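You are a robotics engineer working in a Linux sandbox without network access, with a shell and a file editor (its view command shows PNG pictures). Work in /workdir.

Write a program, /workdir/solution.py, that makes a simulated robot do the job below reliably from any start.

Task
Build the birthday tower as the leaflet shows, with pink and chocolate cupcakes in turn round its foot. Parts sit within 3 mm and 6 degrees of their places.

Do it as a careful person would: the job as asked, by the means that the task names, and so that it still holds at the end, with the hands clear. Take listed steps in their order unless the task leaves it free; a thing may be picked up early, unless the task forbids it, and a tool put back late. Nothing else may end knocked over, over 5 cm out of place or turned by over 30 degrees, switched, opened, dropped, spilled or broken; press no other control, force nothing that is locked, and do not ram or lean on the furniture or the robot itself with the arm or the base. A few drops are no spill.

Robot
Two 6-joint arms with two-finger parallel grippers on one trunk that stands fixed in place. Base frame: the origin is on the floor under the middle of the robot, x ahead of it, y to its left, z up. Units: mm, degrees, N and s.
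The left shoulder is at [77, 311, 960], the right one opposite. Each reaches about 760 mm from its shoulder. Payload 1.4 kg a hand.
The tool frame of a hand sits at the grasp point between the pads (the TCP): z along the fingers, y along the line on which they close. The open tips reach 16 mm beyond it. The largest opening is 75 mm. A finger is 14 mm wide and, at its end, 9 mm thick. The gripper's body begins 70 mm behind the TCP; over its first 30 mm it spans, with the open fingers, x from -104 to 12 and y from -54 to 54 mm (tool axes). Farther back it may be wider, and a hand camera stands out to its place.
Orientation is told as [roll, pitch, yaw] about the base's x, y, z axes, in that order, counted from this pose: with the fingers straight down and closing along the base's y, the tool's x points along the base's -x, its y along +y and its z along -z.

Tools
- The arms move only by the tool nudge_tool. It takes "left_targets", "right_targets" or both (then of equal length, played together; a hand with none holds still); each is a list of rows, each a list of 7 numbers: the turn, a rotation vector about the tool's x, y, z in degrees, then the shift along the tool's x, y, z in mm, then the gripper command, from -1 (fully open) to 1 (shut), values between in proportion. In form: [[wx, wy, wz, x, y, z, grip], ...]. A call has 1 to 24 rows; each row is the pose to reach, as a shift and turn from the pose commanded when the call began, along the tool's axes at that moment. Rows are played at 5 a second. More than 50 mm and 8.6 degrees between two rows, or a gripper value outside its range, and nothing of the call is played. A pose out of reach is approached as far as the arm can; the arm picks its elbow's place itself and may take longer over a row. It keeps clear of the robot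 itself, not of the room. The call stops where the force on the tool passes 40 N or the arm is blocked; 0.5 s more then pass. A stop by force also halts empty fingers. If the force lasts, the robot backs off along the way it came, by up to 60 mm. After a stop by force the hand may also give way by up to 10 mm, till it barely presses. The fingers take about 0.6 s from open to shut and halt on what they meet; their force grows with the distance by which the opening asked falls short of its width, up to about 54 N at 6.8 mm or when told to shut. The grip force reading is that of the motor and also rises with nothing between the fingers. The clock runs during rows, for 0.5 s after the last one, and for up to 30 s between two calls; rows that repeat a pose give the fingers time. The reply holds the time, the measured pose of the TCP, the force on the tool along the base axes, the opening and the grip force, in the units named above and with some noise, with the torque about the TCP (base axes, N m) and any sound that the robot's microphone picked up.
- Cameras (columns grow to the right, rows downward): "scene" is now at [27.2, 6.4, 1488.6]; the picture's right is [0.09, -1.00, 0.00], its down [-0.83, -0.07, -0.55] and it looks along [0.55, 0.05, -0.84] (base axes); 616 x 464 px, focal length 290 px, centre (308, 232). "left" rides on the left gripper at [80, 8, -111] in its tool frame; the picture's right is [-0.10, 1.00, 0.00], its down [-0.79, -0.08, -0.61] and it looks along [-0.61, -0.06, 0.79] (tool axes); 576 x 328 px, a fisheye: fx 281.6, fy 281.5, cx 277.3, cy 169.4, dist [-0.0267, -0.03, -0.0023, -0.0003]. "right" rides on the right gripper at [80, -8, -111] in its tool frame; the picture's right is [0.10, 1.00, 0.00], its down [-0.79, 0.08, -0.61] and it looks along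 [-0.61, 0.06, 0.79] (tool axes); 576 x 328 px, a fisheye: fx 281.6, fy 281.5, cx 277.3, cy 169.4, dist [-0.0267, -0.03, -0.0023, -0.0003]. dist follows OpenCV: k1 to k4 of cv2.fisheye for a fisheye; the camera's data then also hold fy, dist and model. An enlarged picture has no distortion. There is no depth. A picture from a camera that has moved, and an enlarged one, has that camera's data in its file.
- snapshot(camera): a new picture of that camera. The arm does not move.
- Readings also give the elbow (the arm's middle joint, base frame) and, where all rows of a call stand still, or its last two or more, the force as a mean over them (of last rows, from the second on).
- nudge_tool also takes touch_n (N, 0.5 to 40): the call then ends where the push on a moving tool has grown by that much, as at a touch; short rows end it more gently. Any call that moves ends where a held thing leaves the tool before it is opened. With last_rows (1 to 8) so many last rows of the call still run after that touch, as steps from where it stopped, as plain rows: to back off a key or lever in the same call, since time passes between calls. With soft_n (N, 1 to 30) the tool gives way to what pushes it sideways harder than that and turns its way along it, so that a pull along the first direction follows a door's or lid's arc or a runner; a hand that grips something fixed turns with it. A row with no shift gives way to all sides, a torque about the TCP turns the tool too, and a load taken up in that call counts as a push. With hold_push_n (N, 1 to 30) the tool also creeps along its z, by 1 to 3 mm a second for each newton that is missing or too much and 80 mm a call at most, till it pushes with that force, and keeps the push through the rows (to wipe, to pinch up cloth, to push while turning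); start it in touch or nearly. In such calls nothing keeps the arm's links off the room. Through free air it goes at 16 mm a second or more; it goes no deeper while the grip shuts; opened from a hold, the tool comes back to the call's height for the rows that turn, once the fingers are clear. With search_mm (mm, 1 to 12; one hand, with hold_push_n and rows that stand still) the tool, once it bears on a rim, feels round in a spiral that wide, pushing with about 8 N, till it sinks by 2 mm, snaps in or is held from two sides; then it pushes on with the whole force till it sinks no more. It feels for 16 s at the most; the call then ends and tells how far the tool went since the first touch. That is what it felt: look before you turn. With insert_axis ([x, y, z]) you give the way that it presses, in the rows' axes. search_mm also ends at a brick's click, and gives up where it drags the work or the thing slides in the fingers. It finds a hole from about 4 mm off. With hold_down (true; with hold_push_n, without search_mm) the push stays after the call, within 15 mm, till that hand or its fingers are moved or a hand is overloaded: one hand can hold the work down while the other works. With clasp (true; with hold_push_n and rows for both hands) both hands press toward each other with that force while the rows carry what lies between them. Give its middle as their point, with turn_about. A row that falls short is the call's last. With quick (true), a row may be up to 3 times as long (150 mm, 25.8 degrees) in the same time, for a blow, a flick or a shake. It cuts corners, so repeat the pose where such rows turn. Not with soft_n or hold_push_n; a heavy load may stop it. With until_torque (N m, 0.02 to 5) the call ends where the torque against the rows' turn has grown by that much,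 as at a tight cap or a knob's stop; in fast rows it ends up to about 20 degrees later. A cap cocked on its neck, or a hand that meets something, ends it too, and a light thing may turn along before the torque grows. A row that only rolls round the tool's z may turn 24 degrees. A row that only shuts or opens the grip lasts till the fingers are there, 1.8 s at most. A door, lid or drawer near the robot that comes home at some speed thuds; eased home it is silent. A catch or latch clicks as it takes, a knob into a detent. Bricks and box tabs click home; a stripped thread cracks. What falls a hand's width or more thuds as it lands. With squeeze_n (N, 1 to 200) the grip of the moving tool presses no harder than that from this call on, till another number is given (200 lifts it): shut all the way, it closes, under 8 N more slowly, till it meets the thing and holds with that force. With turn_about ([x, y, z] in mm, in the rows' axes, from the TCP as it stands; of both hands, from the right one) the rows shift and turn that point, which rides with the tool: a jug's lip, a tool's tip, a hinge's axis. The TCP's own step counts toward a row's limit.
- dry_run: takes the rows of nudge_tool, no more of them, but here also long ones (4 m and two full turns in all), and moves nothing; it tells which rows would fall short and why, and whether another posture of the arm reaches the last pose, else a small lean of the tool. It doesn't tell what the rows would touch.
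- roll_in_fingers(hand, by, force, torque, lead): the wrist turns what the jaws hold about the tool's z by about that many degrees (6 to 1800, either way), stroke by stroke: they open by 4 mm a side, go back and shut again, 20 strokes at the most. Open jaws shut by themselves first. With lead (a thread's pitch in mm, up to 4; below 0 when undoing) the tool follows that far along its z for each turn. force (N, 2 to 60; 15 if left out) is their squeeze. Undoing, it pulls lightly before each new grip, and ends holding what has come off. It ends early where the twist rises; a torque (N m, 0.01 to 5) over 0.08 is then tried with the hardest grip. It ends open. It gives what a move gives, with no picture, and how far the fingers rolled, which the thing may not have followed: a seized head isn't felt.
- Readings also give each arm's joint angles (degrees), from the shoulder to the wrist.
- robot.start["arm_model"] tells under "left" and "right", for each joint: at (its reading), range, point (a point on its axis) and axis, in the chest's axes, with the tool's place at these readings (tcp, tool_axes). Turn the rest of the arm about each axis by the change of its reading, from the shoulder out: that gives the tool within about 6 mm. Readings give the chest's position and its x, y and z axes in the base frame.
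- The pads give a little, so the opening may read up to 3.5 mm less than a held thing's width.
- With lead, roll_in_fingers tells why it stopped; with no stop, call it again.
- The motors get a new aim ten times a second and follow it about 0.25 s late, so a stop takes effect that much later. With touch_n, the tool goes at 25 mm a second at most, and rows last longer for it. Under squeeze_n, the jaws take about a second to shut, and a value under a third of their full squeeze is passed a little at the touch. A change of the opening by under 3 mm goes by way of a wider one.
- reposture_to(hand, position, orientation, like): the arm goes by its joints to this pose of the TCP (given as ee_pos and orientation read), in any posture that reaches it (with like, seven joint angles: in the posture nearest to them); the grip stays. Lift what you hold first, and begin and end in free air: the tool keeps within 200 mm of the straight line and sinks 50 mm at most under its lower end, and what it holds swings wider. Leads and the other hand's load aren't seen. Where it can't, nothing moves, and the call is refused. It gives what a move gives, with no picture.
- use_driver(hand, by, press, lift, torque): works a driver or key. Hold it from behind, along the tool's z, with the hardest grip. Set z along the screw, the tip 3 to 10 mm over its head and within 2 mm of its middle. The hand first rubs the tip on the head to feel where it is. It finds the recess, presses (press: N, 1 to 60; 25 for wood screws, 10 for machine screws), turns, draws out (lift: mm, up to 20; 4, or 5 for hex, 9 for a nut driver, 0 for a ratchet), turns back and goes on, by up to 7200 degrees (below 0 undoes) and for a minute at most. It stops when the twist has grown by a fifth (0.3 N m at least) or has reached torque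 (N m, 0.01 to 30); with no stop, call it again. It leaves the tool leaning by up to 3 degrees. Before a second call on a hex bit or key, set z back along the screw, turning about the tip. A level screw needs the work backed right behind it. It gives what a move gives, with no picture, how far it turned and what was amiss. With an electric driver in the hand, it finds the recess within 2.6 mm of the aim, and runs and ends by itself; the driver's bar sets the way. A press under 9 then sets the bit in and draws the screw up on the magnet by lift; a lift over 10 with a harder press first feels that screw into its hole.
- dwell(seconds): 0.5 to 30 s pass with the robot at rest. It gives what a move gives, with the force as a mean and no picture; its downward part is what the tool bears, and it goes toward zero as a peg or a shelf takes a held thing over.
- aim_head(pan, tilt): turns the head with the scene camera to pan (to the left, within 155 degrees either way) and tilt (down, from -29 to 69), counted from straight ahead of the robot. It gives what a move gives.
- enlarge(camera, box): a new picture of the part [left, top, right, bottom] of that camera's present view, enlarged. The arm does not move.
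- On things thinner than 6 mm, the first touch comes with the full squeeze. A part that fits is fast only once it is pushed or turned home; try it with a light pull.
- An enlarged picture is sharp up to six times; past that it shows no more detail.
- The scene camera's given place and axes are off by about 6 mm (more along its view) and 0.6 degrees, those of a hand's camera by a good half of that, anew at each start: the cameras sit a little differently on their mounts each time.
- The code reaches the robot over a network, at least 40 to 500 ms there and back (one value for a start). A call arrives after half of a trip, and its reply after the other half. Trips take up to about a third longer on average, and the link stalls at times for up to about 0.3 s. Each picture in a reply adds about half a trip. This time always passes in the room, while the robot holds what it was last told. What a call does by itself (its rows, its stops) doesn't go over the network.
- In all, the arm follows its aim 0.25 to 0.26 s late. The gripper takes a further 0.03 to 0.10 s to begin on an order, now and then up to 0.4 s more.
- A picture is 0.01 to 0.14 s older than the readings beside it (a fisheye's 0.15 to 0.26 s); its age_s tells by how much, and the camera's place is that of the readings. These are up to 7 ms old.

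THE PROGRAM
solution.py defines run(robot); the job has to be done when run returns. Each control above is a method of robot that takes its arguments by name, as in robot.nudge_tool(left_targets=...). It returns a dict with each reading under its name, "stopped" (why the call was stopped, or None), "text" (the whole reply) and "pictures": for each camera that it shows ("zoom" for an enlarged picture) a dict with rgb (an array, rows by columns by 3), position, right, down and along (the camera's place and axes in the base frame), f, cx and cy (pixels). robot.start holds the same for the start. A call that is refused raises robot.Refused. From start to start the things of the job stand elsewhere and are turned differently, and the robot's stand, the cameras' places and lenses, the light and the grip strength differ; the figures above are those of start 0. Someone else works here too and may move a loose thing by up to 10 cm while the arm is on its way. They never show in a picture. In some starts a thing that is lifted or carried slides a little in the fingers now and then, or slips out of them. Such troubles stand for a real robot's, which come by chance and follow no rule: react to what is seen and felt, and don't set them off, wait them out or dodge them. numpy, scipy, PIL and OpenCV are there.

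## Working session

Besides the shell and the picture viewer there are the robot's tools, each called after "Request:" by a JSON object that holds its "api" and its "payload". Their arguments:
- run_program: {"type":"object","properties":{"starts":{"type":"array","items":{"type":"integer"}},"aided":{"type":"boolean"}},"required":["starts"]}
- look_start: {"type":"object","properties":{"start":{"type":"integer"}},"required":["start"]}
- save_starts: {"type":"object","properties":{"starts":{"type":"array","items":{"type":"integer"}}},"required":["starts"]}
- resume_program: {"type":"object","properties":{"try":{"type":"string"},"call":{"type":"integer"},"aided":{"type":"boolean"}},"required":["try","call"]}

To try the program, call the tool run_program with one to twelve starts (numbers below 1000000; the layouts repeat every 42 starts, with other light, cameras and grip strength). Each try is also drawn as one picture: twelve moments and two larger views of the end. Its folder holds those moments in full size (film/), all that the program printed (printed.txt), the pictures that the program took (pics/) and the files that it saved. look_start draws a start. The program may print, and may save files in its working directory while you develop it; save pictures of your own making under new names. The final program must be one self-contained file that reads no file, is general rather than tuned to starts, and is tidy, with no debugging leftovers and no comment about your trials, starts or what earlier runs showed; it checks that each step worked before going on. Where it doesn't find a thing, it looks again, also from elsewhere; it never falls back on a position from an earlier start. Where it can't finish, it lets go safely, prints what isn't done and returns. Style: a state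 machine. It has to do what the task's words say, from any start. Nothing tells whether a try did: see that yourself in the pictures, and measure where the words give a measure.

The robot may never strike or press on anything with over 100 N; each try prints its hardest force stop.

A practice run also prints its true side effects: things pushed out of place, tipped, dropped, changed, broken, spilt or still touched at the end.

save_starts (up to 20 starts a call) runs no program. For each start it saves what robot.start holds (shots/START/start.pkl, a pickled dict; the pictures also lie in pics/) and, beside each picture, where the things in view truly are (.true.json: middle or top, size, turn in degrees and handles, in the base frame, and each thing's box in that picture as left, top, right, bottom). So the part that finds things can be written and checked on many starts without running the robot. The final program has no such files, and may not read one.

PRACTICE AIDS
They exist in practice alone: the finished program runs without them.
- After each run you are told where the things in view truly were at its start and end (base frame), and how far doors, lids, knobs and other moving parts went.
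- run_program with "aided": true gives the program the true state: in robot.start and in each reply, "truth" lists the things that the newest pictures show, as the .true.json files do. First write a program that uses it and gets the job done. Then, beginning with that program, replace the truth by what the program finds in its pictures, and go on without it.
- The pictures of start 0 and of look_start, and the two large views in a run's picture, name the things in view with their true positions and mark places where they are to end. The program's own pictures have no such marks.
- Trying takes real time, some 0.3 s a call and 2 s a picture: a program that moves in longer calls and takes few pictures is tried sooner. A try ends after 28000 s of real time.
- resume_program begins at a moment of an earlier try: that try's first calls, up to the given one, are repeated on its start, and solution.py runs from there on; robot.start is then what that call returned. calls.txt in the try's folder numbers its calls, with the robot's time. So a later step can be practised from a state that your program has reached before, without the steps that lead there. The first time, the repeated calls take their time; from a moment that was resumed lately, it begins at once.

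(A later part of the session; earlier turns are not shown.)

Request:
{"api": "run_program", "payload": {"starts": [20,43,21,24,50,51,26,22]}}

```text
start 20: the program ran to its end; ended at 1074 s after 631 calls; force stops 0; side effects: none; picture: runs/063_start20/film.png
truly, at the start (base frame, mm): blue tower stand middle [501.0, -114.0, 759.0], turned -95.0 degrees; pink cupcake middle [425.0, 239.0, 769.0], turned -34.0 degrees; chocolate cupcake middle [435.0, 150.0, 769.0], turned -35.0 degrees; pink cupcake middle [509.0, 137.0, 769.0], turned 102.0 degrees; chocolate cupcake middle [522.0, 241.0, 769.0], turned 137.0 degrees; pink cupcake middle [598.0, 236.0, 769.0], turned -176.0 degrees; chocolate cupcake middle [592.0, 158.0, 769.0], turned -129.0 degrees; pink cupcake middle [674.0, 230.0, 769.0], turned -82.0 degrees; chocolate cupcake middle [668.0, 152.0, 769.0], turned -35.0 degrees; gold pillar middle [493.0, -328.0, 809.0], turned -94.0 degrees; striped candle middle [443.0, -325.0, 786.0], turned -94.0 degrees; gold pillar middle [490.0, -376.0, 809.0], turned -94.0 degrees; striped candle middle [440.0, -373.0, 786.0], turned -94.0 degrees; gold pillar middle [487.0, -424.0, 809.0], turned -94.0 degrees; striped candle middle [437.0, -421.0, 786.0], turned -94.0 degrees; gold pillar middle [484.0, -472.0, 809.0], turned -94.0 degrees
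truly, at the end (base frame, mm): blue tower stand middle [497.0, -80.0, 759.0], turned -56.0 degrees; pink cupcake middle [416.0, -136.0, 787.0], turned -4.0 degrees; chocolate cupcake middle [594.0, -100.0, 787.0], turned 148.0 degrees; pink cupcake middle [443.0, 0.0, 787.0], turned 130.0 degrees; chocolate cupcake middle [480.0, -175.0, 787.0], turned -135.0 degrees; pink cupcake middle [554.0, -162.0, 787.0], turned -22.0 degrees; chocolate cupcake middle [403.0, -62.0, 787.0], turned -141.0 degrees; chocolate cupcake middle [515.0, 16.0, 787.0], turned -89.0 degrees; gold pillar middle [506.0, -36.0, 809.0], turned 52.0 degrees; striped candle middle [470.0, -76.0, 948.0], turned -66.0 degrees; gold pillar middle [542.0, -89.0, 809.0], turned 27.0 degrees; striped candle middle [492.0, -108.0, 948.0], turned -61.0 degrees; gold pillar middle [453.0, -72.0, 809.0], turned 36.0 degrees; striped candle middle [526.0, -86.0, 948.0], turned -51.0 degrees; gold pillar middle [489.0, -125.0, 809.0], turned -1.0 degrees; striped candle middle [503.0, -53.0, 948.0], turned -45.0 degrees
Setback: the left hand does not come to rest in its place.
Setback: the cake does not go into its seat.
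The tower is built.

start 43: the program ran to its end; ended at 1068 s after 580 calls; force stops 0; side effects: none; picture: runs/063_start43/film.png
truly, at the start (base frame, mm): blue tower stand middle [373.0, -45.0, 759.0], turned -13.0 degrees; pink cupcake middle [317.0, 284.0, 769.0], turned -3.0 degrees; chocolate cupcake middle [313.0, 206.0, 769.0], turned 44.0 degrees; pink cupcake middle [389.0, 202.0, 769.0], turned 91.0 degrees; chocolate cupcake middle [393.0, 279.0, 769.0], turned 138.0 degrees; pink cupcake middle [469.0, 275.0, 769.0], turned -175.0 degrees; chocolate cupcake middle [459.0, 172.0, 769.0], turned -101.0 degrees; pink cupcake middle [549.0, 288.0, 769.0], turned 37.0 degrees; chocolate cupcake middle [541.0, 193.0, 769.0], turned -34.0 degrees; gold pillar middle [366.0, -261.0, 809.0], turned -100.0 degrees; striped candle middle [317.0, -252.0, 786.0], turned -100.0 degrees; gold pillar middle [358.0, -308.0, 809.0], turned -100.0 degrees; striped candle middle [309.0, -300.0, 786.0], turned -100.0 degrees; gold pillar middle [350.0, -355.0, 809.0], turned -100.0 degrees; striped candle middle [301.0, -347.0, 786.0], turned -100.0 degrees; gold pillar middle [342.0, -403.0, 809.0], turned -100.0 degrees
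truly, at the end (base frame, mm): blue tower stand middle [451.0, -9.0, 759.0], turned -95.0 degrees; pink cupcake middle [459.0, 88.0, 787.0], turned 168.0 degrees; chocolate cupcake middle [375.0, -74.0, 787.0], turned 125.0 degrees; pink cupcake middle [548.0, -16.0, 787.0], turned -138.0 degrees; chocolate cupcake middle [515.0, -83.0, 790.0], turned -94.0 degrees; pink cupcake middle [443.0, -108.0, 787.0], turned 29.0 degrees; chocolate cupcake middle [386.0, 67.0, 787.0], turned -129.0 degrees; pink cupcake middle [352.0, -2.0, 787.0], turned 150.0 degrees; chocolate cupcake middle [526.0, 56.0, 787.0], turned -165.0 degrees; gold pillar middle [422.0, 25.0, 809.0], turned -147.0 degrees; striped candle middle [469.0, -30.0, 948.0], turned -110.0 degrees; gold pillar middle [417.0, -38.0, 809.0], turned 167.0 degrees; striped candle middle [433.0, 12.0, 948.0], turned -26.0 degrees; gold pillar middle [485.0, 20.0, 809.0], turned 176.0 degrees; striped candle middle [430.0, -27.0, 948.0], turned -35.0 degrees; gold pillar middle [480.0, -43.0, 809.0], turned 158.0 degrees
Setback: the chocolate cupcake slipped out.
The tower is built.

start 21: the program ran to its end; ended at 1110 s after 550 calls; force stops 0; side effects: none; picture: runs/063_start21/film.png
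truly, at the start (base frame, mm): blue tower stand middle [453.0, 103.0, 759.0], turned -179.0 degrees; pink cupcake middle [363.0, 434.0, 769.0], turned -3.0 degrees; chocolate cupcake middle [352.0, 338.0, 769.0], turned -12.0 degrees; pink cupcake middle [435.0, 352.0, 769.0], turned 91.0 degrees; chocolate cupcake middle [439.0, 430.0, 769.0], turned 138.0 degrees; pink cupcake middle [515.0, 426.0, 769.0], turned -175.0 degrees; chocolate cupcake middle [511.0, 348.0, 769.0], turned -128.0 degrees; pink cupcake middle [586.0, 431.0, 769.0], turned 127.0 degrees; chocolate cupcake middle [587.0, 344.0, 769.0], turned -34.0 degrees; gold pillar middle [350.0, -93.0, 809.0], turned -91.0 degrees; striped candle middle [300.0, -91.0, 786.0], turned -91.0 degrees; gold pillar middle [349.0, -141.0, 809.0], turned -91.0 degrees; striped candle middle [299.0, -139.0, 786.0], turned -91.0 degrees; gold pillar middle [348.0, -189.0, 809.0], turned -91.0 degrees; striped candle middle [298.0, -187.0, 786.0], turned -91.0 degrees; gold pillar middle [346.0, -237.0, 809.0], turned -91.0 degrees
truly, at the end (base frame, mm): blue tower stand middle [458.0, 53.0, 759.0], turned -86.0 degrees; pink cupcake middle [464.0, -44.0, 787.0], turned 79.0 degrees; chocolate cupcake middle [524.0, 126.0, 787.0], turned -147.0 degrees; pink cupcake middle [359.0, 46.0, 787.0], turned -156.0 degrees; chocolate cupcake middle [532.0, -13.0, 787.0], turned -106.0 degrees; pink cupcake middle [556.0, 59.0, 787.0], turned 1.0 degrees; chocolate cupcake middle [394.0, -20.0, 787.0], turned -89.0 degrees; pink cupcake middle [453.0, 151.0, 787.0], turned -39.0 degrees; chocolate cupcake middle [383.0, 118.0, 787.0], turned -83.0 degrees; gold pillar middle [492.0, 24.0, 809.0], turned 24.0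 degrees; striped candle middle [439.0, 33.0, 948.0], turned -104.0 degrees; gold pillar middle [428.0, 20.0, 809.0], turned -6.0 degrees; striped candle middle [437.0, 73.0, 948.0], turned -93.0 degrees; gold pillar middle [488.0, 88.0, 809.0], turned -14.0 degrees; striped candle middle [480.0, 36.0, 948.0], turned -99.0 degrees; gold pillar middle [423.0, 84.0, 809.0], turned 23.0 degrees
The tower is built.

start 24: the program ran to its end; ended at 1126 s after 580 calls; force stops 0; side effects: none; picture: runs/063_start24/film.png
truly, at the start (base frame, mm): blue tower stand middle [605.0, -77.0, 759.0], turned -87.0 degrees; pink cupcake middle [492.0, 250.0, 769.0], turned -10.0 degrees; chocolate cupcake middle [479.0, 173.0, 769.0], turned 37.0 degrees; pink cupcake middle [553.0, 160.0, 769.0], turned 84.0 degrees; chocolate cupcake middle [567.0, 236.0, 769.0], turned 131.0 degrees; pink cupcake middle [642.0, 223.0, 769.0], turned 178.0 degrees; chocolate cupcake middle [628.0, 146.0, 769.0], turned -135.0 degrees; pink cupcake middle [717.0, 209.0, 769.0], turned -88.0 degrees; chocolate cupcake middle [718.0, 131.0, 769.0], turned 21.0 degrees; gold pillar middle [504.0, -311.0, 809.0], turned -100.0 degrees; striped candle middle [455.0, -303.0, 786.0], turned -100.0 degrees; gold pillar middle [496.0, -359.0, 809.0], turned -100.0 degrees; striped candle middle [447.0, -350.0, 786.0], turned -100.0 degrees; gold pillar middle [488.0, -406.0, 809.0], turned -100.0 degrees; striped candle middle [438.0, -397.0, 786.0], turned -100.0 degrees; gold pillar middle [480.0, -453.0, 809.0], turned -100.0 degrees
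truly, at the end (base frame, mm): blue tower stand middle [524.0, -74.0, 759.0], turned -56.0 degrees; pink cupcake middle [441.0, -128.0, 787.0], turned 17.0 degrees; chocolate cupcake middle [619.0, -95.0, 787.0], turned -135.0 degrees; pink cupcake middle [470.0, 7.0, 787.0], turned 109.0 degrees; chocolate cupcake middle [429.0, -54.0, 787.0], turned 124.0 degrees; pink cupcake middle [577.0, -155.0, 787.0], turned -59.0 degrees; chocolate cupcake middle [504.0, -169.0, 787.0], turned -1.0 degrees; chocolate cupcake middle [543.0, 20.0, 787.0], turned -32.0 degrees; gold pillar middle [515.0, -119.0, 809.0], turned -41.0 degrees; striped candle middle [497.0, -68.0, 948.0], turned -72.0 degrees; gold pillar middle [479.0, -65.0, 809.0], turned -83.0 degrees; striped candle middle [519.0, -101.0, 948.0], turned -67.0 degrees; gold pillar middle [568.0, -82.0, 809.0], turned -95.0 degrees; striped candle middle [530.0, -45.0, 948.0], turned -50.0 degrees; gold pillar middle [532.0, -30.0, 809.0], turned -74.0 degrees; striped candle middle [552.0, -79.0, 948.0], turned -54.0 degrees
Setback: another cupcake has been put beside it.
The tower is built.

start 50: the program ran to its end; ended at 1046 s after 589 calls; force stops 0; side effects: none; picture: runs/063_start50/film.png
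truly, at the start (base frame, mm): blue tower stand middle [629.0, -53.0, 759.0], turned -175.0 degrees; pink cupcake middle [454.0, 242.0, 769.0], turned 1.0 degrees; chocolate cupcake middle [441.0, 171.0, 769.0], turned 81.0 degrees; pink cupcake middle [532.0, 166.0, 769.0], turned 95.0 degrees; chocolate cupcake middle [530.0, 244.0, 769.0], turned 142.0 degrees; pink cupcake middle [606.0, 246.0, 769.0], turned -171.0 degrees; chocolate cupcake middle [608.0, 168.0, 769.0], turned -124.0 degrees; pink cupcake middle [692.0, 272.0, 769.0], turned 49.0 degrees; chocolate cupcake middle [684.0, 170.0, 769.0], turned -30.0 degrees; gold pillar middle [490.0, -246.0, 809.0], turned -86.0 degrees; striped candle middle [440.0, -250.0, 786.0], turned -86.0 degrees; gold pillar middle [493.0, -294.0, 809.0], turned -86.0 degrees; striped candle middle [443.0, -298.0, 786.0], turned -86.0 degrees; gold pillar middle [496.0, -342.0, 809.0], turned -86.0 degrees; striped candle middle [446.0, -345.0, 786.0], turned -86.0 degrees; gold pillar middle [499.0, -390.0, 809.0], turned -86.0 degrees
truly, at the end (base frame, mm): blue tower stand middle [524.0, -69.0, 759.0], turned -144.0 degrees; pink cupcake middle [442.0, -126.0, 787.0], turned -17.0 degrees; chocolate cupcake middle [622.0, -86.0, 787.0], turned -86.0 degrees; pink cupcake middle [466.0, 10.0, 787.0], turned 112.0 degrees; chocolate cupcake middle [506.0, -166.0, 787.0], turned -135.0 degrees; pink cupcake middle [581.0, -151.0, 787.0], turned -23.0 degrees; chocolate cupcake middle [428.0, -52.0, 787.0], turned -115.0 degrees; chocolate cupcake middle [540.0, 25.0, 787.0], turned -82.0 degrees; gold pillar middle [531.0, -25.0, 809.0], turned -14.0 degrees; striped candle middle [552.0, -73.0, 948.0],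 turned -71.0 degrees; gold pillar middle [568.0, -76.0, 809.0], turned 17.0 degrees; striped candle middle [529.0, -41.0, 948.0], turned -56.0 degrees; gold pillar middle [479.0, -62.0, 809.0], turned 22.0 degrees; striped candle middle [520.0, -97.0, 948.0], turned -53.0 degrees; gold pillar middle [516.0, -114.0, 809.0], turned -20.0 degrees; striped candle middle [497.0, -64.0, 948.0], turned -42.0 degrees
The tower is built.

start 51: the program ran to its end; ended at 1132 s after 568 calls; force stops 0; side effects: tw cupcake4 broken; picture: runs/063_start51/film.png
truly, at the start (base frame, mm): blue tower stand middle [563.0, -50.0, 759.0], turned 8.0 degrees; pink cupcake middle [455.0, 315.0, 769.0], turned 79.0 degrees; chocolate cupcake middle [450.0, 226.0, 769.0], turned -31.0 degrees; pink cupcake middle [537.0, 208.0, 769.0], turned 86.0 degrees; chocolate cupcake middle [543.0, 305.0, 769.0], turned 78.0 degrees; pink cupcake middle [623.0, 298.0, 769.0], turned 82.0 degrees; chocolate cupcake middle [612.0, 198.0, 769.0], turned -133.0 degrees; pink cupcake middle [699.0, 264.0, 769.0], turned -86.0 degrees; chocolate cupcake middle [688.0, 187.0, 769.0], turned -39.0 degrees; gold pillar middle [499.0, -249.0, 809.0], turned -78.0 degrees; striped candle middle [450.0, -260.0, 786.0], turned -78.0 degrees; gold pillar middle [509.0, -296.0, 809.0], turned -78.0 degrees; striped candle middle [460.0, -307.0, 786.0], turned -78.0 degrees; gold pillar middle [519.0, -343.0, 809.0], turned -78.0 degrees; striped candle middle [470.0, -354.0, 786.0], turned -78.0 degrees; gold pillar middle [529.0, -390.0, 809.0], turned -78.0 degrees
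truly, at the end (base frame, mm): blue tower stand middle [542.0, -39.0, 759.0], turned 41.0 degrees; pink cupcake middle [466.0, -101.0, 787.0], turned 107.0 degrees; chocolate cupcake middle [641.0, -47.0, 787.0], turned 155.0 degrees; pink cupcake middle [479.0, 36.0, 787.0], turned 105.0 degrees; chocolate cupcake middle [534.0, -135.0, 787.0], turned 160.0 degrees; pink cupcake middle [605.0, -113.0, 787.0], turned -144.0 degrees; chocolate cupcake middle [444.0, -29.0, 787.0], turned -127.0 degrees; chocolate cupcake middle [550.0, 58.0, 787.0], turned -95.0 degrees; gold pillar middle [546.0, 7.0, 809.0], turned -4.0 degrees; striped candle middle [572.0, -41.0, 948.0], turned -56.0 degrees; gold pillar middle [588.0, -42.0, 809.0], turned 12.0 degrees; striped candle middle [546.0, -10.0, 948.0], turned -46.0 degrees; gold pillar middle [497.0, -35.0, 809.0], turned 32.0 degrees; striped candle middle [541.0, -66.0, 948.0], turned -45.0 degrees; gold pillar middle [539.0, -83.0, 809.0], turned -5.0 degrees; striped candle middle [515.0, -36.0, 948.0], turned -31.0 degrees
The tower is built.

start 26: the program ran to its end; ended at 989 s after 525 calls; force stops 0; side effects: none; picture: runs/063_start26/film.png
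truly, at the start (base frame, mm): blue tower stand middle [366.0, -90.0, 759.0], turned 9.0 degrees; pink cupcake middle [326.0, 211.0, 769.0], turned 3.0 degrees; chocolate cupcake middle [331.0, 133.0, 769.0], turned 50.0 degrees; pink cupcake middle [407.0, 137.0, 769.0], turned 97.0 degrees; chocolate cupcake middle [400.0, 240.0, 769.0], turned 71.0 degrees; pink cupcake middle [478.0, 220.0, 769.0], turned -169.0 degrees; chocolate cupcake middle [483.0, 142.0, 769.0], turned -122.0 degrees; pink cupcake middle [573.0, 240.0, 769.0], turned 164.0 degrees; chocolate cupcake middle [559.0, 146.0, 769.0], turned -28.0 degrees; gold pillar middle [351.0, -342.0, 809.0], turned -86.0 degrees; striped candle middle [301.0, -345.0, 786.0], turned -86.0 degrees; gold pillar middle [354.0, -390.0, 809.0], turned -86.0 degrees; striped candle middle [304.0, -393.0, 786.0], turned -86.0 degrees; gold pillar middle [357.0, -438.0, 809.0], turned -86.0 degrees; striped candle middle [307.0, -441.0, 786.0], turned -86.0 degrees; gold pillar middle [360.0, -486.0, 809.0], turned -86.0 degrees
truly, at the end (base frame, mm): blue tower stand middle [473.0, -52.0, 759.0], turned -56.0 degrees; pink cupcake middle [556.0, 3.0, 787.0], turned -14.0 degrees; chocolate cupcake middle [456.0, -148.0, 787.0], turned 162.0 degrees; pink cupcake middle [420.0, 31.0, 787.0], turned 7.0 degrees; chocolate cupcake middle [570.0, -70.0, 787.0], turned -104.0 degrees; pink cupcake middle [529.0, -134.0, 787.0], turned -58.0 degrees; chocolate cupcake middle [492.0, 46.0, 787.0], turned 153.0 degrees; pink cupcake middle [393.0, -108.0, 787.0], turned -97.0 degrees; chocolate cupcake middle [378.0, -31.0, 787.0], turned -19.0 degrees; gold pillar middle [518.0, -61.0, 809.0], turned -64.0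 degrees; striped candle middle [469.0, -79.0, 948.0], turned -12.0 degrees; gold pillar middle [465.0, -96.0, 809.0], turned -70.0 degrees; striped candle middle [447.0, -47.0, 948.0], turned -15.0 degrees; gold pillar middle [483.0, -8.0, 809.0], turned -56.0 degrees; striped candle middle [480.0, -24.0, 948.0], turned 1.0 degrees; gold pillar middle [429.0, -43.0, 809.0], turned -86.0 degrees
The tower is built.

start 22: the program ran to its end; ended at 1013 s after 556 calls; force stops 0; side effects: none; picture: runs/063_start22/film.png
truly, at the start (base frame, mm): blue tower stand middle [566.0, 43.0, 759.0], turned 84.0 degrees; pink cupcake middle [485.0, 342.0, 769.0], turned 5.0 degrees; chocolate cupcake middle [492.0, 264.0, 769.0], turned 52.0 degrees; pink cupcake middle [568.0, 271.0, 769.0], turned 99.0 degrees; chocolate cupcake middle [561.0, 349.0, 769.0], turned 146.0 degrees; pink cupcake middle [636.0, 355.0, 769.0], turned -167.0 degrees; chocolate cupcake middle [643.0, 278.0, 769.0], turned -120.0 degrees; pink cupcake middle [712.0, 362.0, 769.0], turned -73.0 degrees; chocolate cupcake middle [739.0, 291.0, 769.0], turned -122.0 degrees; gold pillar middle [498.0, -175.0, 809.0], turned -86.0 degrees; striped candle middle [448.0, -178.0, 786.0], turned -86.0 degrees; gold pillar middle [501.0, -222.0, 809.0], turned -86.0 degrees; striped candle middle [452.0, -226.0, 786.0], turned -86.0 degrees; gold pillar middle [505.0, -270.0, 809.0], turned -86.0 degrees; striped candle middle [455.0, -274.0, 786.0], turned -86.0 degrees; gold pillar middle [508.0, -318.0, 809.0], turned -86.0 degrees
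truly, at the end (base frame, mm): blue tower stand middle [545.0, 33.0, 759.0], turned 41.0 degrees; pink cupcake middle [479.0, 107.0, 787.0], turned -58.0 degrees; chocolate cupcake middle [540.0, -63.0, 787.0], turned 144.0 degrees; chocolate cupcake middle [643.0, 26.0, 787.0], turned -40.0 degrees; pink cupcake middle [612.0, -40.0, 787.0], turned 34.0 degrees; chocolate cupcake middle [551.0, 129.0, 787.0], turned 163.0 degrees; pink cupcake middle [472.0, -34.0, 787.0], turned 45.0 degrees; chocolate cupcake middle [447.0, 39.0, 787.0], turned -154.0 degrees; gold pillar middle [500.0, 36.0, 809.0], turned -117.0 degrees; striped candle middle [574.0, 32.0, 948.0], turned -71.0 degrees; gold pillar middle [549.0, 78.0, 809.0], turned -114.0 degrees; striped candle middle [548.0, 62.0, 948.0], turned -59.0 degrees; gold pillar middle [543.0, -12.0, 809.0], turned -131.0 degrees; striped candle middle [544.0, 6.0, 948.0], turned -55.0 degrees; gold pillar middle [591.0, 30.0, 809.0], turned -118.0 degrees; striped candle middle [518.0, 36.0, 948.0], turned -49.0 degrees
The tower is built.
```

```bash
cd /workdir; for s in 20 43 21 24 50 51 26 22; do echo "== $s"; grep -e cradle -e weak runs/063_start$s/notes.txt | cut -d' ' -f1,3- | tr -s ' ' | sed 's/cradle //' | tr '\n' ';'; echo; done; grep -e cradle -e ' held ' -e 'STOPPED' -e 'plan ' -e 'grip (' runs/063_start51/notes.txt | grep -A40 "plan pink" | head -70 | cut -c1-170
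```

```text
== 20
151 [45. 42.6 42.6 42.6] 1.2;172 [43.3 42.3 42.3 42.3] 0.9;247 [44.8 42. 42. 42. ] 0.9;284 [42.4 42.4 42.4] 1.6;334 [45.5 44.8 42.7 42.4 42.4 42.4] 0.6;375 [41.6 41.6 41.6] 1.4;414 [42.3 42.3 42.3] 1.2;438 [42.7 42.7 42.7] 1.4;
== 43
155 [41.9 41.9 41.9] 1.3;189 [45.2 42.6 42.6 42.6] 0.9;209 [42.6 42.6 42.6] 1.0;253 [45.7 42.1 42. 42. ] 0.8;296 [42.2 42.2 42.2] 1.4;334 [45.6 40.3 42.8 40.6 41.6 42.2 42.2 42.2] 0.7;375 [45.5 40.5 42.9 36.7 42.9 42.9 42.9] 0.9;379 weak 42.6 0.0;380 weak 42.6 0.2;381 weak 42.6 0.0;382 weak 42.6 0.0;384 weak 42.6 0.1;385 weak 42.6 0.1;386 weak 42.6 0.1;387 weak 42.6 0.1;407 [45. 42.1 42.1 42.1] 1.4;440 [41.7 41.7 41.7] 1.5;
== 21
158 [45.6 42.4 42.4 42.4] 1.4;178 [45.5 42.2 42.2 42.2] 1.7;231 [44.8 42.3 42.3 42.3] 1.2;265 [44.9 42.3 42.3 42.3] 1.3;308 [45.3 42.2 42.2 42.2] 1.2;339 [45.5 42.6 42.6 42.6] 1.3;373 [45.3 42.6 42.6 42.6] 1.3;410 [45.5 40.8 42.6 42.6 42.6] 0.5;
== 24
165 [41.8 41.8 41.8] 1.7;185 [45.3 42.5 42.5 42.5] 0.4;185 weak 42.5 0.4;189 weak 42.5 0.4;254 [45.1 42.5 42.5 42.5] 1.1;288 [45.6 41.3 42.3 42.3 42.3] 0.9;336 [45.1 42.2 42.2 42.2] 1.5;371 [42.4 42.4 42.4] 0.8;408 [42.3 42.3 42.3] 0.5;433 [45.5 40.9 45.6 41. 42.2 42.2 42.2] 1.2;
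== 50
171 [45.4 42.3 42.3 42.3] 1.2;193 [42.8 42.8 42.8] 1.2;239 [41.5 41.5 41.5] 1.3;276 [45.1 42.5 42.5 42.5] 1.1;322 [45.6 35.5 42.9 42.9 42.9] 0.3;322 weak 42.9 0.3;323 weak 42.9 0.4;324 weak 42.9 0.1;325 weak 42.9 0.3;329 [41.2 41.2 41.2] 0.5;371 [42.2 42.2 42.1] 1.5;408 [41.9 41.9 41.9] 0.6;431 [42.3 42.3 42.3] 0.6;
== 51
151 [45.6 42.2 42.2 42.2] 0.8;172 [45.1 41.9 41.9 41.9] 1.5;226 [45.6 35.3 42.4 42.4 42.4] 0.2;226 weak 42.4 0.2;227 weak 42.4 0.0;228 weak 42.4 0.3;229 weak 42.4 0.1;235 [35.2 40.9 40.3 40.3 40.3] 0.1;235 weak 40.3 0.1;239 weak 40.3 0.1;240 weak 40.3 0.1;280 [45.7 40.7 42.3 42.3 42.3] 1.0;325 [45.6 42.1 42.1 42.1] 1.4;360 [45.2 42.5 42.5 42.5] 0.6;396 [45.5 40.8 43. 42. 42. 42. ] 1.4;417 [44.9 41.8 41.8 41.8] 1.6;
== 26
148 [45.3 41.2 42.3 42.3 42.3] 1.4;168 [45.1 42.5 42.5 42.5] 1.5;215 [45.2 42.4 42.4 42.4] 0.9;249 [45. 42. 42. 42.] 1.3;289 [45.5 43.5 42.4 42.4 42.4] 1.0;323 [45.1 42.2 42.2 42.2] 1.5;356 [45.5 42.6 42.6 42.6] 0.7;387 [45.3 42.1 42.1 42.1] 1.2;
== 22
154 [45.7 42.3 42.3 42.3] 1.7;190 [44.9 42.4 42.4 42.4] 0.5;211 [43.1 42.9 42. 42. 42. ] 0.9;267 [45.1 41.6 45.7 41.2 40.7 41.7 44.7 42.7 41. 42.2] 1.5;313 [44.9 42.9 40.5 41.1 42.1 42.1 42.1] 1.0;350 [45. 41.4 44.6 42.3 42.3 42.3] 1.1;384 [44.2 42.2 42.2 42.2] 1.7;422 [44.9 42.5 42.3 42.3] 1.6;
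143 294 plan pink cupcake [455.09 321.03 744.  ] 2 6.96 35.0
148 321 TEXT stopped in row 2 (left hand): the held thing left the tool; the commanded pose is now the measured one
148 321 STOPPED stopped in row 2 (left hand): the held thing left the tool; the commanded pose is now the measured one
148 321 trouble stopped in row 2 (left hand): the held thing left the tool; the commanded pose is now the measured one [ 2.91 -2.23 -1.73 -0.33 -0.31 -0.28] 2 45.6 0.2
151 327 cradle [45.6 42.2 42.2 42.2] 0.8
154 335 held 0.89 [ 0.82 -0.23 -0.46  0.12  0.7  -0.08] 42.2 0.9
158 340 grip (0.8378378378378378, 0.1324267975372777) (0.8648648648648649, 0.4309381412501807)
162 346 plan pink cupcake [537.32 214.54 744.  ] 1 6.92 35.0
169 361 TEXT stopped in row 2 (left hand): the held thing left the tool; the commanded pose is now the measured one
169 361 STOPPED stopped in row 2 (left hand): the held thing left the tool; the commanded pose is now the measured one
169 361 trouble stopped in row 2 (left hand): the held thing left the tool; the commanded pose is now the measured one [ 2.42  0.29  0.74  0.07 -0.57  0.05] 2 45.1 0.0
172 366 cradle [45.1 41.9 41.9 41.9] 1.5
175 373 held 0.87 [-0.42 -0.51  0.07 -0.19  0.53  0.2 ] 41.9 1.5
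179 378 grip (0.8717948717948718, -0.13800854223632086) (0.8461538461538461, 0.3658412015091699)
217 448 plan pink cupcake [622.9 304.5 744. ] 3 6.96 35.0
222 462 TEXT stopped in row 2 (left hand): the held thing left the tool; the commanded pose is now the measured one
222 462 STOPPED stopped in row 2 (left hand): the held thing left the tool; the commanded pose is now the measured one
222 462 trouble stopped in row 2 (left hand): the held thing left the tool; the commanded pose is now the measured one [ 0.1   0.84 -4.98  0.12  0.08 -0.16] 2 45.6 0.2
226 470 cradle [45.6 35.3 42.4 42.4 42.4] 0.2
235 486 cradle [35.2 40.9 40.3 40.3 40.3] 0.1
241 499 held 0.83 [ 0.05 -0.    0.24  0.15  0.14 -0.12] 40.3 0.9
249 510 grip (0.7948717948717948, 0.17697223235768433) (0.7894736842105263, -0.010731156513429596)
269 545 plan pink cupcake [699.73 270.97 744.  ] 0 6.49 45.0
276 561 TEXT stopped in row 2 (left hand): the held thing left the tool; the commanded pose is now the measured one
276 561 STOPPED stopped in row 2 (left hand): the held thing left the tool; the commanded pose is now the measured one
276 561 trouble stopped in row 2 (left hand): the held thing left the tool; the commanded pose is now the measured one [-2.69  1.29 -8.58  0.28  0.73 -0.21] 2 45.7 0.4
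280 568 cradle [45.7 40.7 42.3 42.3 42.3] 1.0
285 580 held 0.82 [-0.99  0.44  0.45  0.13  1.21 -0.17] 42.3 0.8
290 587 grip (0.7045454545454546, -1.2633145952215727) (0.6590909090909091, -0.041274246592593045)
316 642 plan chocolate cupcake [450.18 231.33 744.  ] 3 6.89 25.0
322 658 TEXT stopped in row 2 (left hand): the held thing left the tool; the commanded pose is now the measured one
322 658 STOPPED stopped in row 2 (left hand): the held thing left the tool; the commanded pose is now the measured one
322 658 trouble stopped in row 2 (left hand): the held thing left the tool; the commanded pose is now the measured one [-1.65 -0.95 -0.11  0.11  0.38 -0.43] 2 45.6 0.1
325 663 cradle [45.6 42.1 42.1 42.1] 1.4
329 673 held 0.91 [-0.85 -0.16 -0.18  0.07  0.35 -0.02] 42.1 1.2
334 680 grip (0.90625, 0.07304495886944551) (0.90625, 0.2846684458884283)
352 714 plan chocolate cupcake [543.32 311.43 744.  ] 2 6.89 25.0
357 728 TEXT stopped in row 2 (left hand): the held thing left the tool; the commanded pose is now the measured one
357 728 STOPPED stopped in row 2 (left hand): the held thing left the tool; the commanded pose is now the measured one
357 728 trouble stopped in row 2 (left hand): the held thing left the tool; the commanded pose is now the measured one [ 1.14  1.04 -3.15 -0.03  0.18 -0.06] 2 45.2 0.0
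360 734 cradle [45.2 42.5 42.5 42.5] 0.6
364 744 held 0.98 [-1.48 -0.32 -0.17 -0.29  0.4   0.15] 42.5 1.3
370 753 grip (1.0, -0.30718769592942863) (0.9310344827586207, -0.22630262851862426)
386 785 plan chocolate cupcake [613.41 203.37 744.  ] 1 6.89 25.0
391 798 TEXT stopped in row 2 (left hand): the held thing left the tool; the commanded pose is now the measured one
391 798 STOPPED stopped in row 2 (left hand): the held thing left the tool; the commanded pose is now the measured one
391 798 trouble stopped in row 2 (left hand): the held thing left the tool; the commanded pose is now the measured one [ 1.05 -2.96 -5.08  0.32 -0.13 -0.12] 2 45.5 0.0
396 807 cradle [45.5 40.8 43.  42.  42.  42. ] 1.4
400 817 held 0.98 [-0.62 -0.27 -0.14  0.04  0.53 -0.01] 42.0 0.5
404 823 grip (1.0, 0.023333673563797674) (1.0, 0.37081862042168723)
408 828 plan chocolate cupcake [688.79 193.08 744.  ] 0 7.31 45.0
414 842 TEXT stopped in row 2 (left hand): the held thing left the tool; the commanded pose is now the measured one
414 842 STOPPED stopped in row 2 (left hand): the held thing left the tool; the commanded pose is now the measured one
414 842 trouble stopped in row 2 (left hand): the held thing left the tool; the commanded pose is now the measured one [-0.68  3.73 -6.53  0.15  0.86 -0.04] 2 44.9 0.1
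417 848 cradle [44.9 41.8 41.8 41.8] 1.6
421 856 held 0.74 [-1.09  0.92  0.35  0.18  1.45 -0.28] 41.8 2.2
427 866 held 0.64 [-0.77 -0.05  0.29  0.06  0.67 -0.06] 41.8 1.4
435 878 grip (0.71875, -1.2073455489168055) (0.8, 0.4995283329060385)
447 891 plan cake [ 653.43 -358.15  785.  ] 0 7.15 0.0
483 971 plan candle [ 450.39 -255.35  762.  ] 2 8.0 45.0
493 1001 held 0.81 [-0.05 -0.09  0.09  0.07 -0.1  -0.06] 6.6 16.7
497 1007 grip (0.8378378378378378, -0.0008926745102826317) (0.8108108108108109, 0.03970283285559617)
501 1013 plan candle [ 460.87 -302.34  762.  ] 3 8.0 40.0
```

```bash
cd /workdir; for m in P42.5:3 P41.5:3; do echo $m; grep -h "HOLD $m" runs/062_start*/notes.txt | cut -d' ' -f5-7 | tr '\n' ';'; echo; done; ls runs | grep -e 05[3-9] -e 06[0-2] | tr '\n' ' '; grep -h HOLD runs/058_start*/notes.txt | cut -d' ' -f4-9 | head -50
```

```text
P42.5:3
42.8/0.1 42.6/1.7 42.6/1.2;42.7/0.8 42.7/1.2 42.7/1.2;42.4/1.4 42.4/1.3 42.4/0.9;40.3/1.7 42.7/1.0 42.7/0.9;42.1/1.2 42.1/1.4 42.1/1.2;42.2/1.5 42.2/1.1 42.2/1.5;42.6/0.8 42.6/1.1 42.6/1.4;42.0/1.1 42.0/1.0 42.0/1.3;42.7/1.4 42.7/1.1 42.7/0.6;42.2/1.4 42.2/2.0 42.2/1.8;42.5/0.7 42.5/1.1 42.5/1.3;44.9/0.0 42.1/1.4 42.1/0.8;42.0/1.3 42.0/0.8 42.0/0.6;42.2/0.3 42.2/0.7 42.3/0.7;42.4/0.6 42.4/1.1 42.4/0.7;42.3/1.2 42.3/0.9 42.3/0.9;42.1/1.1 42.1/1.4 42.1/1.6;42.2/0.5 42.2/1.5 42.2/0.7;41.1/6.6 40.1/1.2 42.6/1.3;40.1/1.9 42.4/0.5 42.4/0.7;42.5/0.9 42.5/0.5 42.5/0.9;41.9/1.1 41.9/1.0 41.9/1.0;41.9/1.0 41.9/1.0 41.9/1.4;41.9/0.7 41.9/0.6 41.9/0.7;42.7/9.1 40.6/2.2 42.9/1.0;42.5/1.8 42.5/1.4 42.5/1.3;42.5/1.1 42.5/1.0 42.5/1.3;42.0/1.1 42.0/1.3 42.0/1.1;40.3/5.4 42.0/1.2 42.0/1.4;41.1/7.8 45.6/0.1 46.0/0.0;40.8/9.0 42.8/1.5 42.8/1.0;42.8/0.1 42.8/1.2 42.8/1.0;42.1/0.5 42.1/1.2 42.1/0.9;42.4/0.7 42.4/0.9 42.4/1.0;42.3/0.6 42.3/0.6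 42.3/1.2;40.8/5.0 42.3/0.4 42.2/0.8;
P41.5:3
40.5/10.0 44.8/0.1 44.8/0.9;41.4/0.0 41.6/0.3 41.6/0.7;41.7/0.3 41.7/0.6 41.7/0.9;42.7/5.3 41.1/0.6 41.1/0.0;39.2/1.9 41.5/0.5 41.5/0.5;41.7/0.8 41.7/0.5 41.7/0.5;41.7/0.4 41.7/0.0 41.7/0.6;41.7/0.1 41.7/0.1 41.7/0.3;41.5/0.5 41.5/0.7 41.5/0.7;41.5/0.1 41.5/0.8 41.5/0.4;41.0/0.5 41.0/0.9 41.0/0.6;39.5/1.5 41.5/0.7 41.5/0.7;41.0/2.0 41.0/1.7 41.0/1.9;41.1/0.4 41.1/1.5 41.1/1.2;40.3/7.9 39.6/1.8 41.8/0.6;40.9/2.0 41.5/1.1 41.5/0.9;41.7/1.1 41.6/0.9 41.6/0.9;40.1/27.5 41.4/1.1 41.4/1.2;39.6/5.7 42.1/0.6 42.1/0.3;41.6/0.0 41.9/0.8 41.9/1.2;42.0/0.1 42.0/0.6 42.0/0.4;41.3/0.2 41.3/0.7 41.3/0.2;39.0/2.4 41.7/0.6 41.7/0.1;44.2/0.1 41.3/1.1 41.3/1.4;
053_start21 054_start21 055_start21 056_start21 057_start20 057_start21 057_start22 057_start24 057_start43 057_start61 057_start63 057_start64 058_start24 058_start43 059_start45 060_start20 060_start43 061_start43 061_start45 062_start24 062_start43 
```

```bash
cd /workdir; cat src/x_sq.py; for r in 053 054 055 056 058 059 060 061; do d=$(ls -d runs/${r}_* | head -1); echo "== $d"; sed -n '/^MODES/,$p' $d/solution.py | head -24 | cut -c1-190; done | head -150
```

```text
WAYS={'46>42.7>39.4':[(46,200),(42.7,200),(39.4,200)],'43>39.5':[(43,200),(39.5,200)],'42>38.6':[(42,200),(38.6,200)],'46>39.5':[(46,200),(39.5,200)],'ramp':[(np.linspace(58,39.3,16),200)],'steps':[(np.repeat([52,46,42.7,39.4],2),200)]}
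TRIALS=120
def experiment(j):
    st=j.survey;j.arms['right'].calibrated=True;first=True
    st=j.survey();j.calibrate();j.survey()
    arm=j.use('left');L=j.layout;dents={k:0 for k in WAYS};n=0;ways=cycle(WAYS)
    for part in sorted(L.loose(PINK,CHOCOLATE),key=lambda p:p.pose.p[0]):
        kind=part.kind
        if n>=TRIALS or min(dents.values())>=2:break
        try:
            fam=holds(kind)[1];tools=[part.pose@h for h in fam]
            pick=merit(arm,[[t,backed(t),t+UP*kind.lift] for t in tools],kind.gaps,L.blocks(part))-awkwardness(arm,tools)
            hold=fam[pick.argmax()]
            arm.set_gap(kind.gaps[1]);j.travel(arm,backed(part.pose@hold))
            view=arm.look(part.pose@kind.middle,70)
            s=best_sighting(view,kind.model,sweep(view,kind.model,part.pose,22,2,(0,)),[8,8,3,0.3,0.3,10])
            note('CUP',kind.name,part.pose.p,s.share,part.pose.step_to(s.pose)[:3])
            if s.share<0.45:continue
            part.pose=Pose(s.pose.p,part.pose.R);tool=part.pose@hold
            arm.move(backed(tool,12),tool,speed=70);arm.settle(tool,tolerance=1.0)
            for rep in range(30):
                if n>=TRIALS or min(dents.values())>=2:break
                w=next(k for k in ways if dents[k]<2);n+=1;log=[];t0=CALLS[1]
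                F=lambda:j.robot.last['left_grasp_force']
                def lg():log.extend((round(arm.gap,1),round(F(),1)))
                arm.set_gap(58)
                for g,sq in WAYS[w]:
                    if np.ndim(g):arm.grip=float(1-2*g[-1]/75);arm.play_rows([[0]*6+[float(1-2*x/75)] for x in g],squeeze_n=sq)
                    else:arm.set_gap(g,sq)
                    lg()
                t=CALLS[1]-t0
                arm.read(j.robot.dwell(seconds=1));lg()
                dent=arm.gap+F()/0.9<40.3
                note('TRY',w,'%.1f'%t,*log,'DENT'*int(dent))
                if dent:dents[w]+=1;break
            arm.set_gap(kind.gaps[1]);arm.move(backed(arm.pose),speed=50)
        except Setback as e:
            note('SETBACK',e);arm.set_gap(kind.gaps[1])
            with suppress(Setback):arm.move(arm.pose+UP*30)
== runs/053_start21
== runs/054_start21
== runs/055_start21
== runs/056_start21
== runs/058_start24
== runs/059_start45
== runs/060_start20
MODES=[(4,4),(4,1),(3,3),(3,1),(1,3),(2,1),(3,2),(4,2)];TRIALS=72
def experiment(j):
    modes=cycle(MODES);n=0
    for arm,part,goto in at_cups(j):
        F=lambda:j.robot.last['left_grasp_force']
        try:
            for rep in range(14):
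                if n>=TRIALS:return
                if rep%5==4:
                    arm.move(backed(arm.pose),speed=60)
                    if not goto():break
                q1,q2=next(modes);n+=1;log=[];tool=arm.pose
                def lg():log.append('%.1f/%.1f'%(arm.gap,F()))
                arm.set_gap(0,q1);lg()
                arm.set_gap(0,q2);lg()
                for goal in (tool+UP*58,tool+[-20,0,120],tool+[20,20,90],tool+UP*58,tool+UP*0.5):
                    with suppress(Setback):arm.move(goal,speed=40)
                    lg()
                dent=arm.gap+F()/0.9<40
                note('HOLD',f'{q1}>{q2}',*log,'DENT'*int(dent));arm.set_gap(58)
                if dent:break
        except Setback as e:note('SETBACK',e)
== runs/061_start43
MODES=[(0,3),(0,200),(-0.4,3),(-0.4,200),(0,1),(-1,1)];TRIALS=36
def experiment(j):
    modes=cycle(MODES);n=0
    for arm,part,goto in at_cups(j):
        F=lambda:j.robot.last['left_grasp_force']
        try:
            for rep in range(10):
                if n>=TRIALS:return
                if rep%4==3:
                    arm.move(backed(arm.pose),speed=60)
                    if not goto():break
                d,q2=next(modes);n+=1;log=[];tool=arm.pose
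                def lg():log.append('%.1f/%.1f'%(arm.gap,F()))
                arm.set_gap(0,3);lg();arm.wait();lg()
                arm.set_gap(arm.gap+d,q2);lg();st=j.robot.last['stopped']
                for goal in (tool+UP*40,tool+UP*0.5):
                    try:arm.move(goal,speed=40)
                    except Setback:st='mv'
                    lg()
                dent=arm.gap+F()/0.9<40
                note('HOLD',f'{d}:{q2}',*log,'DENT'*int(dent),'STOP'*bool(st));arm.set_gap(58)
                if dent:break
        except Setback as e:note('SETBACK',e)
```

```bash
cd /workdir; awk '$1>=368 && $1<=470' runs/063_start43/notes.txt | grep -v -e lagging -e TEXT -e STOPPED -e 'survey [pc]' | cut -c1-170; grep "seated choc" runs/063_start43/notes.txt | tail -8
```

```text
368 700   settle 0 [-0.41  0.4  -1.14] [-0.41  0.4  -1.14] [-0.18  0.08 -0.03]
369 701 trouble stopped in row 2 (left hand): the held thing left the tool; the commanded pose is now the measured one [ 3.44 -0.64 -2.23  0.02 -0.41  0.24] 2 45.5 0.1
375 711 cradle [45.5 40.5 42.9 36.7 42.9 42.9 42.9] 0.9
375 711 gap 42.9 [-0.78  0.87 -1.33 -0.02  0.14 -0.11]
377 715 STATE carry
377 715 carry 8.0 1.02
378 720 STATE insert
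379 720 weak 42.6 0.0
380 722 weak 42.6 0.2
381 724 weak 42.6 0.0
382 725 weak 42.6 0.0
383 727 SETBACK the chocolate cupcake slipped out
383 727 STATE recover
384 729 weak 42.6 0.1
385 730 weak 42.6 0.1
386 732 weak 42.6 0.1
387 734 weak 42.6 0.1
390 738 STATE survey
399 746 survey stand 0.93 [-0.19 -0.39  0.01  0.09  0.04  0.12]
399 746 seated pillar 0.84 [ 1.35  1.1   0.07  0.07 -0.51  0.  ]
399 746 seated pillar 0.77 [ 1.33 -0.28  0.07 -0.25 -0.6  -0.  ]
399 746 seated pillar 0.8 [ 1.58  0.98  0.08 -0.03 -0.63  0.  ]
399 746 seated pillar 0.79 [ 1.38  0.67  0.08  0.29 -0.55  0.  ]
399 746 seated pink cupcake 0.87 [ 0.76  0.12  0.28 -0.01  0.65 -0.  ]
399 746 seated pink cupcake 0.88 [-0.78  0.32  0.01 -0.08  0.1  -0.  ]
399 746 seated pink cupcake 0.85 [ 0.85 -0.99  0.1   0.2  -0.17 -0.  ]
399 746 seated pink cupcake 0.92 [ 0.77 -1.19  0.26  0.29  0.33  0.  ]
399 746 seated chocolate cupcake 0.8 [ 1.36 -1.62  0.01  0.23  0.31  0.  ]
399 746 seated chocolate cupcake 0.69 [1.32 1.63 0.16 0.04 0.16 0.  ]
399 746 fallen (0.98, 0.98, [441.0, 257.0, 744.0], 0) (0.91, 0.91, [452.0, 175.0, 744.0], 0) (0.81, 0.81, [469.0, 182.0, 758.0], 72) (0.67, 0.67, [459.0, 267.0, 759.0], 7
399 746 STATE choose
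399 746 plan chocolate cupcake [441.18 256.68 744.  ] 1 6.96 35.0
399 746 STATE fetch
402 768 part 0.91 [-1.05 -0.73  0.42 -0.01  0.04 -6.75]
403 771   settle 0 [-0.61 -0.06  0.08] [-0.61 -0.06  0.08] [-0.09  0.01  0.02]
404 772 trouble stopped in row 2 (left hand): the held thing left the tool; the commanded pose is now the measured one [ 3.55  0.38 -0.54  0.08 -0.26 -0.16] 2 45.0 0.0
407 777 cradle [45.  42.1 42.1 42.1] 1.4
407 777 gap 42.1 [-1.51 -0.   -0.01  0.26  0.18  0.15]
409 781 STATE carry
409 781 carry 7.34 0.84
410 786 STATE insert
411 786 held 0.91 [-0.28 -0.25  1.24 -0.05 -0.31  0.06] 42.1 0.8
411 786 in hand [-0.2  -0.07 -0.52 -0.27 -0.17 -0.02]
411 786 stand left 0.83 [-0.45 -0.3  -0.18 -0.08  0.01 -0.06]
411 786 seat [ 0.41  0.82 16.16] 0.44
414 792   settle 1 [-2.29  1.22 -1.  ] [0.52 0.07 0.  ] [-0.23 -0.   -0.08]
415 793 insert [-2.03  0.5   0.06] [-0.16 -0.29  0.36]
416 793 grip (0.5625, -1.3694578141194143) (0.8387096774193549, 0.26908021788869974)
416 793 STATE release
420 798 placed 0.76 [-0.56 -1.61 -0.37  0.02  0.15  0.  ]
420 798 STATE choose
420 798 STATE turn
420 798 turn [-69.3 -69.3   0. ] -63.93 [436.36 -12.35 762.  ] (0, 20) 6.34
423 805 stand left 0.84 [-0.7  -1.07  0.03 -0.1  -0.01 -0.1 ]
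426 811   settle 2 [-0.99  0.69 -7.17] [-1.14  1.02 -0.38] [-0.12 -0.26 -0.59]
427 812 ring gap 49.1
430 818 lag [5.63 6.36 0.   0.   0.   3.41]
432 820 stand left 0.91 [ 1.8   1.09 -0.2   0.06  0.02  0.54]
432 820 STATE choose
432 820 plan chocolate cupcake [452.18 175.56 744.  ] 2 6.89 25.0
432 820 STATE fetch
435 827 part 0.86 [-0.42 -0.21 -0.04  0.02  0.03  0.03]
437 831   settle 1 [-0.89  0.96 -0.51] [-0.1   0.47 -0.27] [ 0.02 -0.16 -0.07]
438 832 trouble stopped in row 2 (left hand): the held thing left the tool; the commanded pose is now the measured one [-0.86 -0.06 -0.67  0.67  0.16 -0.01] 2 41.7 1.3
440 835 cradle [41.7 41.7 41.7] 1.5
440 835 gap 41.7 [-0.14  0.42 -0.33  0.01 -0.14 -0.08]
441 838 STATE carry
441 838 carry 7.66 0.25
442 841 STATE insert
443 841 held 0.93 [ 0.24  0.22 -0.15  0.54 -0.11 -0.28] 41.7 1.4
443 841 in hand [ 0.13  0.18 -0.09 -0.49  0.38  0.03]
443 841 stand left 0.9 [ 0.01 -0.41 -0.23  0.08 -0.01  0.11]
443 841 seat [ 0.32  0.32 16.08] 0.5
447 847   settle 3 [ 1.69 -0.59 -0.2 ] [ 0.31 -0.34 -0.29] [0.02 0.27 0.41]
448 848 insert [-0.67 -0.08 -0.25] [ 0.03 -0.08  0.27]
449 848 grip (0.84375, 0.29540528707673275) (0.84375, 0.45673593151900604)
449 848 STATE release
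453 853 placed 0.87 [-0.22  0.01  0.25 -0.47 -0.16  0.  ]
453 853 STATE choose
453 853 STATE survey
461 859 survey stand 0.97 [ 0.09 -0.3  -0.01  0.17 -0.02  0.07]
461 859 seated pillar 0.72 [ 0.89  1.    0.1   0.32 -0.06 -0.  ]
461 859 seated pillar 0.91 [ 1.25  0.8   0.07  0.55 -0.36  0.  ]
461 859 seated pillar 0.84 [ 1.84 -0.07  0.1  -0.06 -0.54 -0.  ]
461 859 seated pillar 0.79 [ 1.34  0.33  0.04  0.21 -0.51  0.  ]
461 859 seated pink cupcake 0.92 [ 1.   -0.64  0.22  0.39  0.21  0.  ]
461 859 seated pink cupcake 0.9 [ 0.11  1.36  0.09 -0.03  0.06  0.  ]
461 859 seated pink cupcake 0.92 [ 0.78 -1.02 -0.05 -0.   -0.05 -0.  ]
461 859 seated pink cupcake 0.89 [-0.38 -0.9   0.06  0.8  -0.02 -0.  ]
461 859 seated chocolate cupcake 0.76 [-0.49 -1.46 -0.08  0.22  0.1  -0.  ]
461 859 seated chocolate cupcake 0.87 [3.07 0.47 0.34 0.27 0.13 0.  ]
461 859 seated chocolate cupcake 0.97 [ 1.2   1.58  0.02 -0.22  0.08  0.  ]
461 859 seated chocolate cupcake 0.85 [-0.58  1.28 -0.07 -0.01  0.05 -0.  ]
461 859 STATE choose
461 859 plan cake [ 536.81 -316.31  785.  ] 0 8.0 0.0
461 859 STATE fetch_cake
465 879 part 0.87 [ 2.01  0.76  0.74 -0.49 -0.39 -0.  ]
468 886   settle 1 [-1.69  3.08  0.72] [ 0.34 -0.36  1.57] [-0.35  0.04 -1.  ]
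469 887 closing 4.6 [ 3.8  -0.56 10.76 -0.17 -3.02  1.25]
470 890 lifted 4.6 [-3.03  1.19 54.11 -0.09  0.74  0.11] [ 0.42 -0.17  0.59 -0.85  0.27  0.61]
470 890 STATE carry
470 890 carry 7.35 0.78
461 859 seated chocolate cupcake 0.97 [ 1.2   1.58  0.02 -0.22  0.08  0.  ]
461 859 seated chocolate cupcake 0.85 [-0.58  1.28 -0.07 -0.01  0.05 -0.  ]
492 918 seated chocolate cupcake 0.74 [-0.48 -1.35 -0.04  0.24  0.03 -0.  ]
492 918 seated chocolate cupcake 0.74 [ 2.93 -0.01  0.34  0.08  0.27 -0.  ]
492 918 seated chocolate cupcake 0.85 [-0.58  1.37 -0.08 -0.07  0.01 -0.  ]
580 1067 seated chocolate cupcake 0.74 [-0.51 -1.29 -0.03  0.24  0.03  0.  ]
580 1067 seated chocolate cupcake 0.52 [ 2.49 -0.51  0.31  0.05  0.23  0.  ]
580 1067 seated chocolate cupcake 0.85 [-0.56  1.44 -0.1  -0.05  0.07 -0.  ]
```

```bash
cd /workdir; sed -n '/def is_gone/,/^    def /p' src/f_space.py; awk '$1>=322 && $1<=345' runs/063_start50/notes.txt | grep -v -e lagging -e TEXT -e STOPPED | cut -c1-150
```

```text
    def is_gone(self, view, part):
        """Whether a view shows the seat of a seated part, but not the part."""
        pose, bare = self.pose(part), sunk(part.kind.model) if part.kind.soft else part.kind.model
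        model, eye = self.among_seated(bare, part.pose, part), pose.inv() @ view.pose.p
        whole, shown = (sum(len(edge[1]) for edge in edges(eye)) for edges in (bare, model))
        if shown < 0.5 * whole:
            return False
        sighting = Sighting(view, model, pose, [2.5, 2.5, 1, 1, 1, 3], (8, 6, 4, 3, 2))
        note('seated', part.kind.name, sighting.share, pose.step_to(sighting.pose))
        return sighting.share < 0.35

    def note_fixtures(self, view, room):
322 597 cradle [45.6 35.5 42.9 42.9 42.9] 0.3
322 597 weak 42.9 0.3
323 598 weak 42.9 0.4
324 600 weak 42.9 0.1
325 602 weak 42.9 0.3
329 608 cradle [41.2 41.2 41.2] 0.5
329 608 gap 41.2 [ 1.59 -0.12  0.57 -0.91 -0.62 -0.23]
330 610 STATE carry
330 610 carry 6.47 1.03
332 617 STATE insert
333 617 held 0.95 [-0.51 -0.13 -0.67 -0.46  1.01  0.27] 41.2 1.1
333 617 in hand [ 0.16 -0.13  0.84  0.41  1.07 -0.04]
333 617 stand left 0.95 [ 0.82  0.86  0.63 -0.04 -0.12  0.12]
333 617 seat [ 0.58 -1.05 18.48] 1.37
340 627   settle 5 [ 2.25 -2.71  2.71] [ 0.98 -0.08  0.94] [0.53 0.33 0.83]
341 629 insert [-0.12 -0.39  0.96] [ 0.38  0.17 -0.02]
342 629 grip (1.0, 0.21464771903470137) (0.90625, 1.225403558017888)
342 629 STATE release
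```

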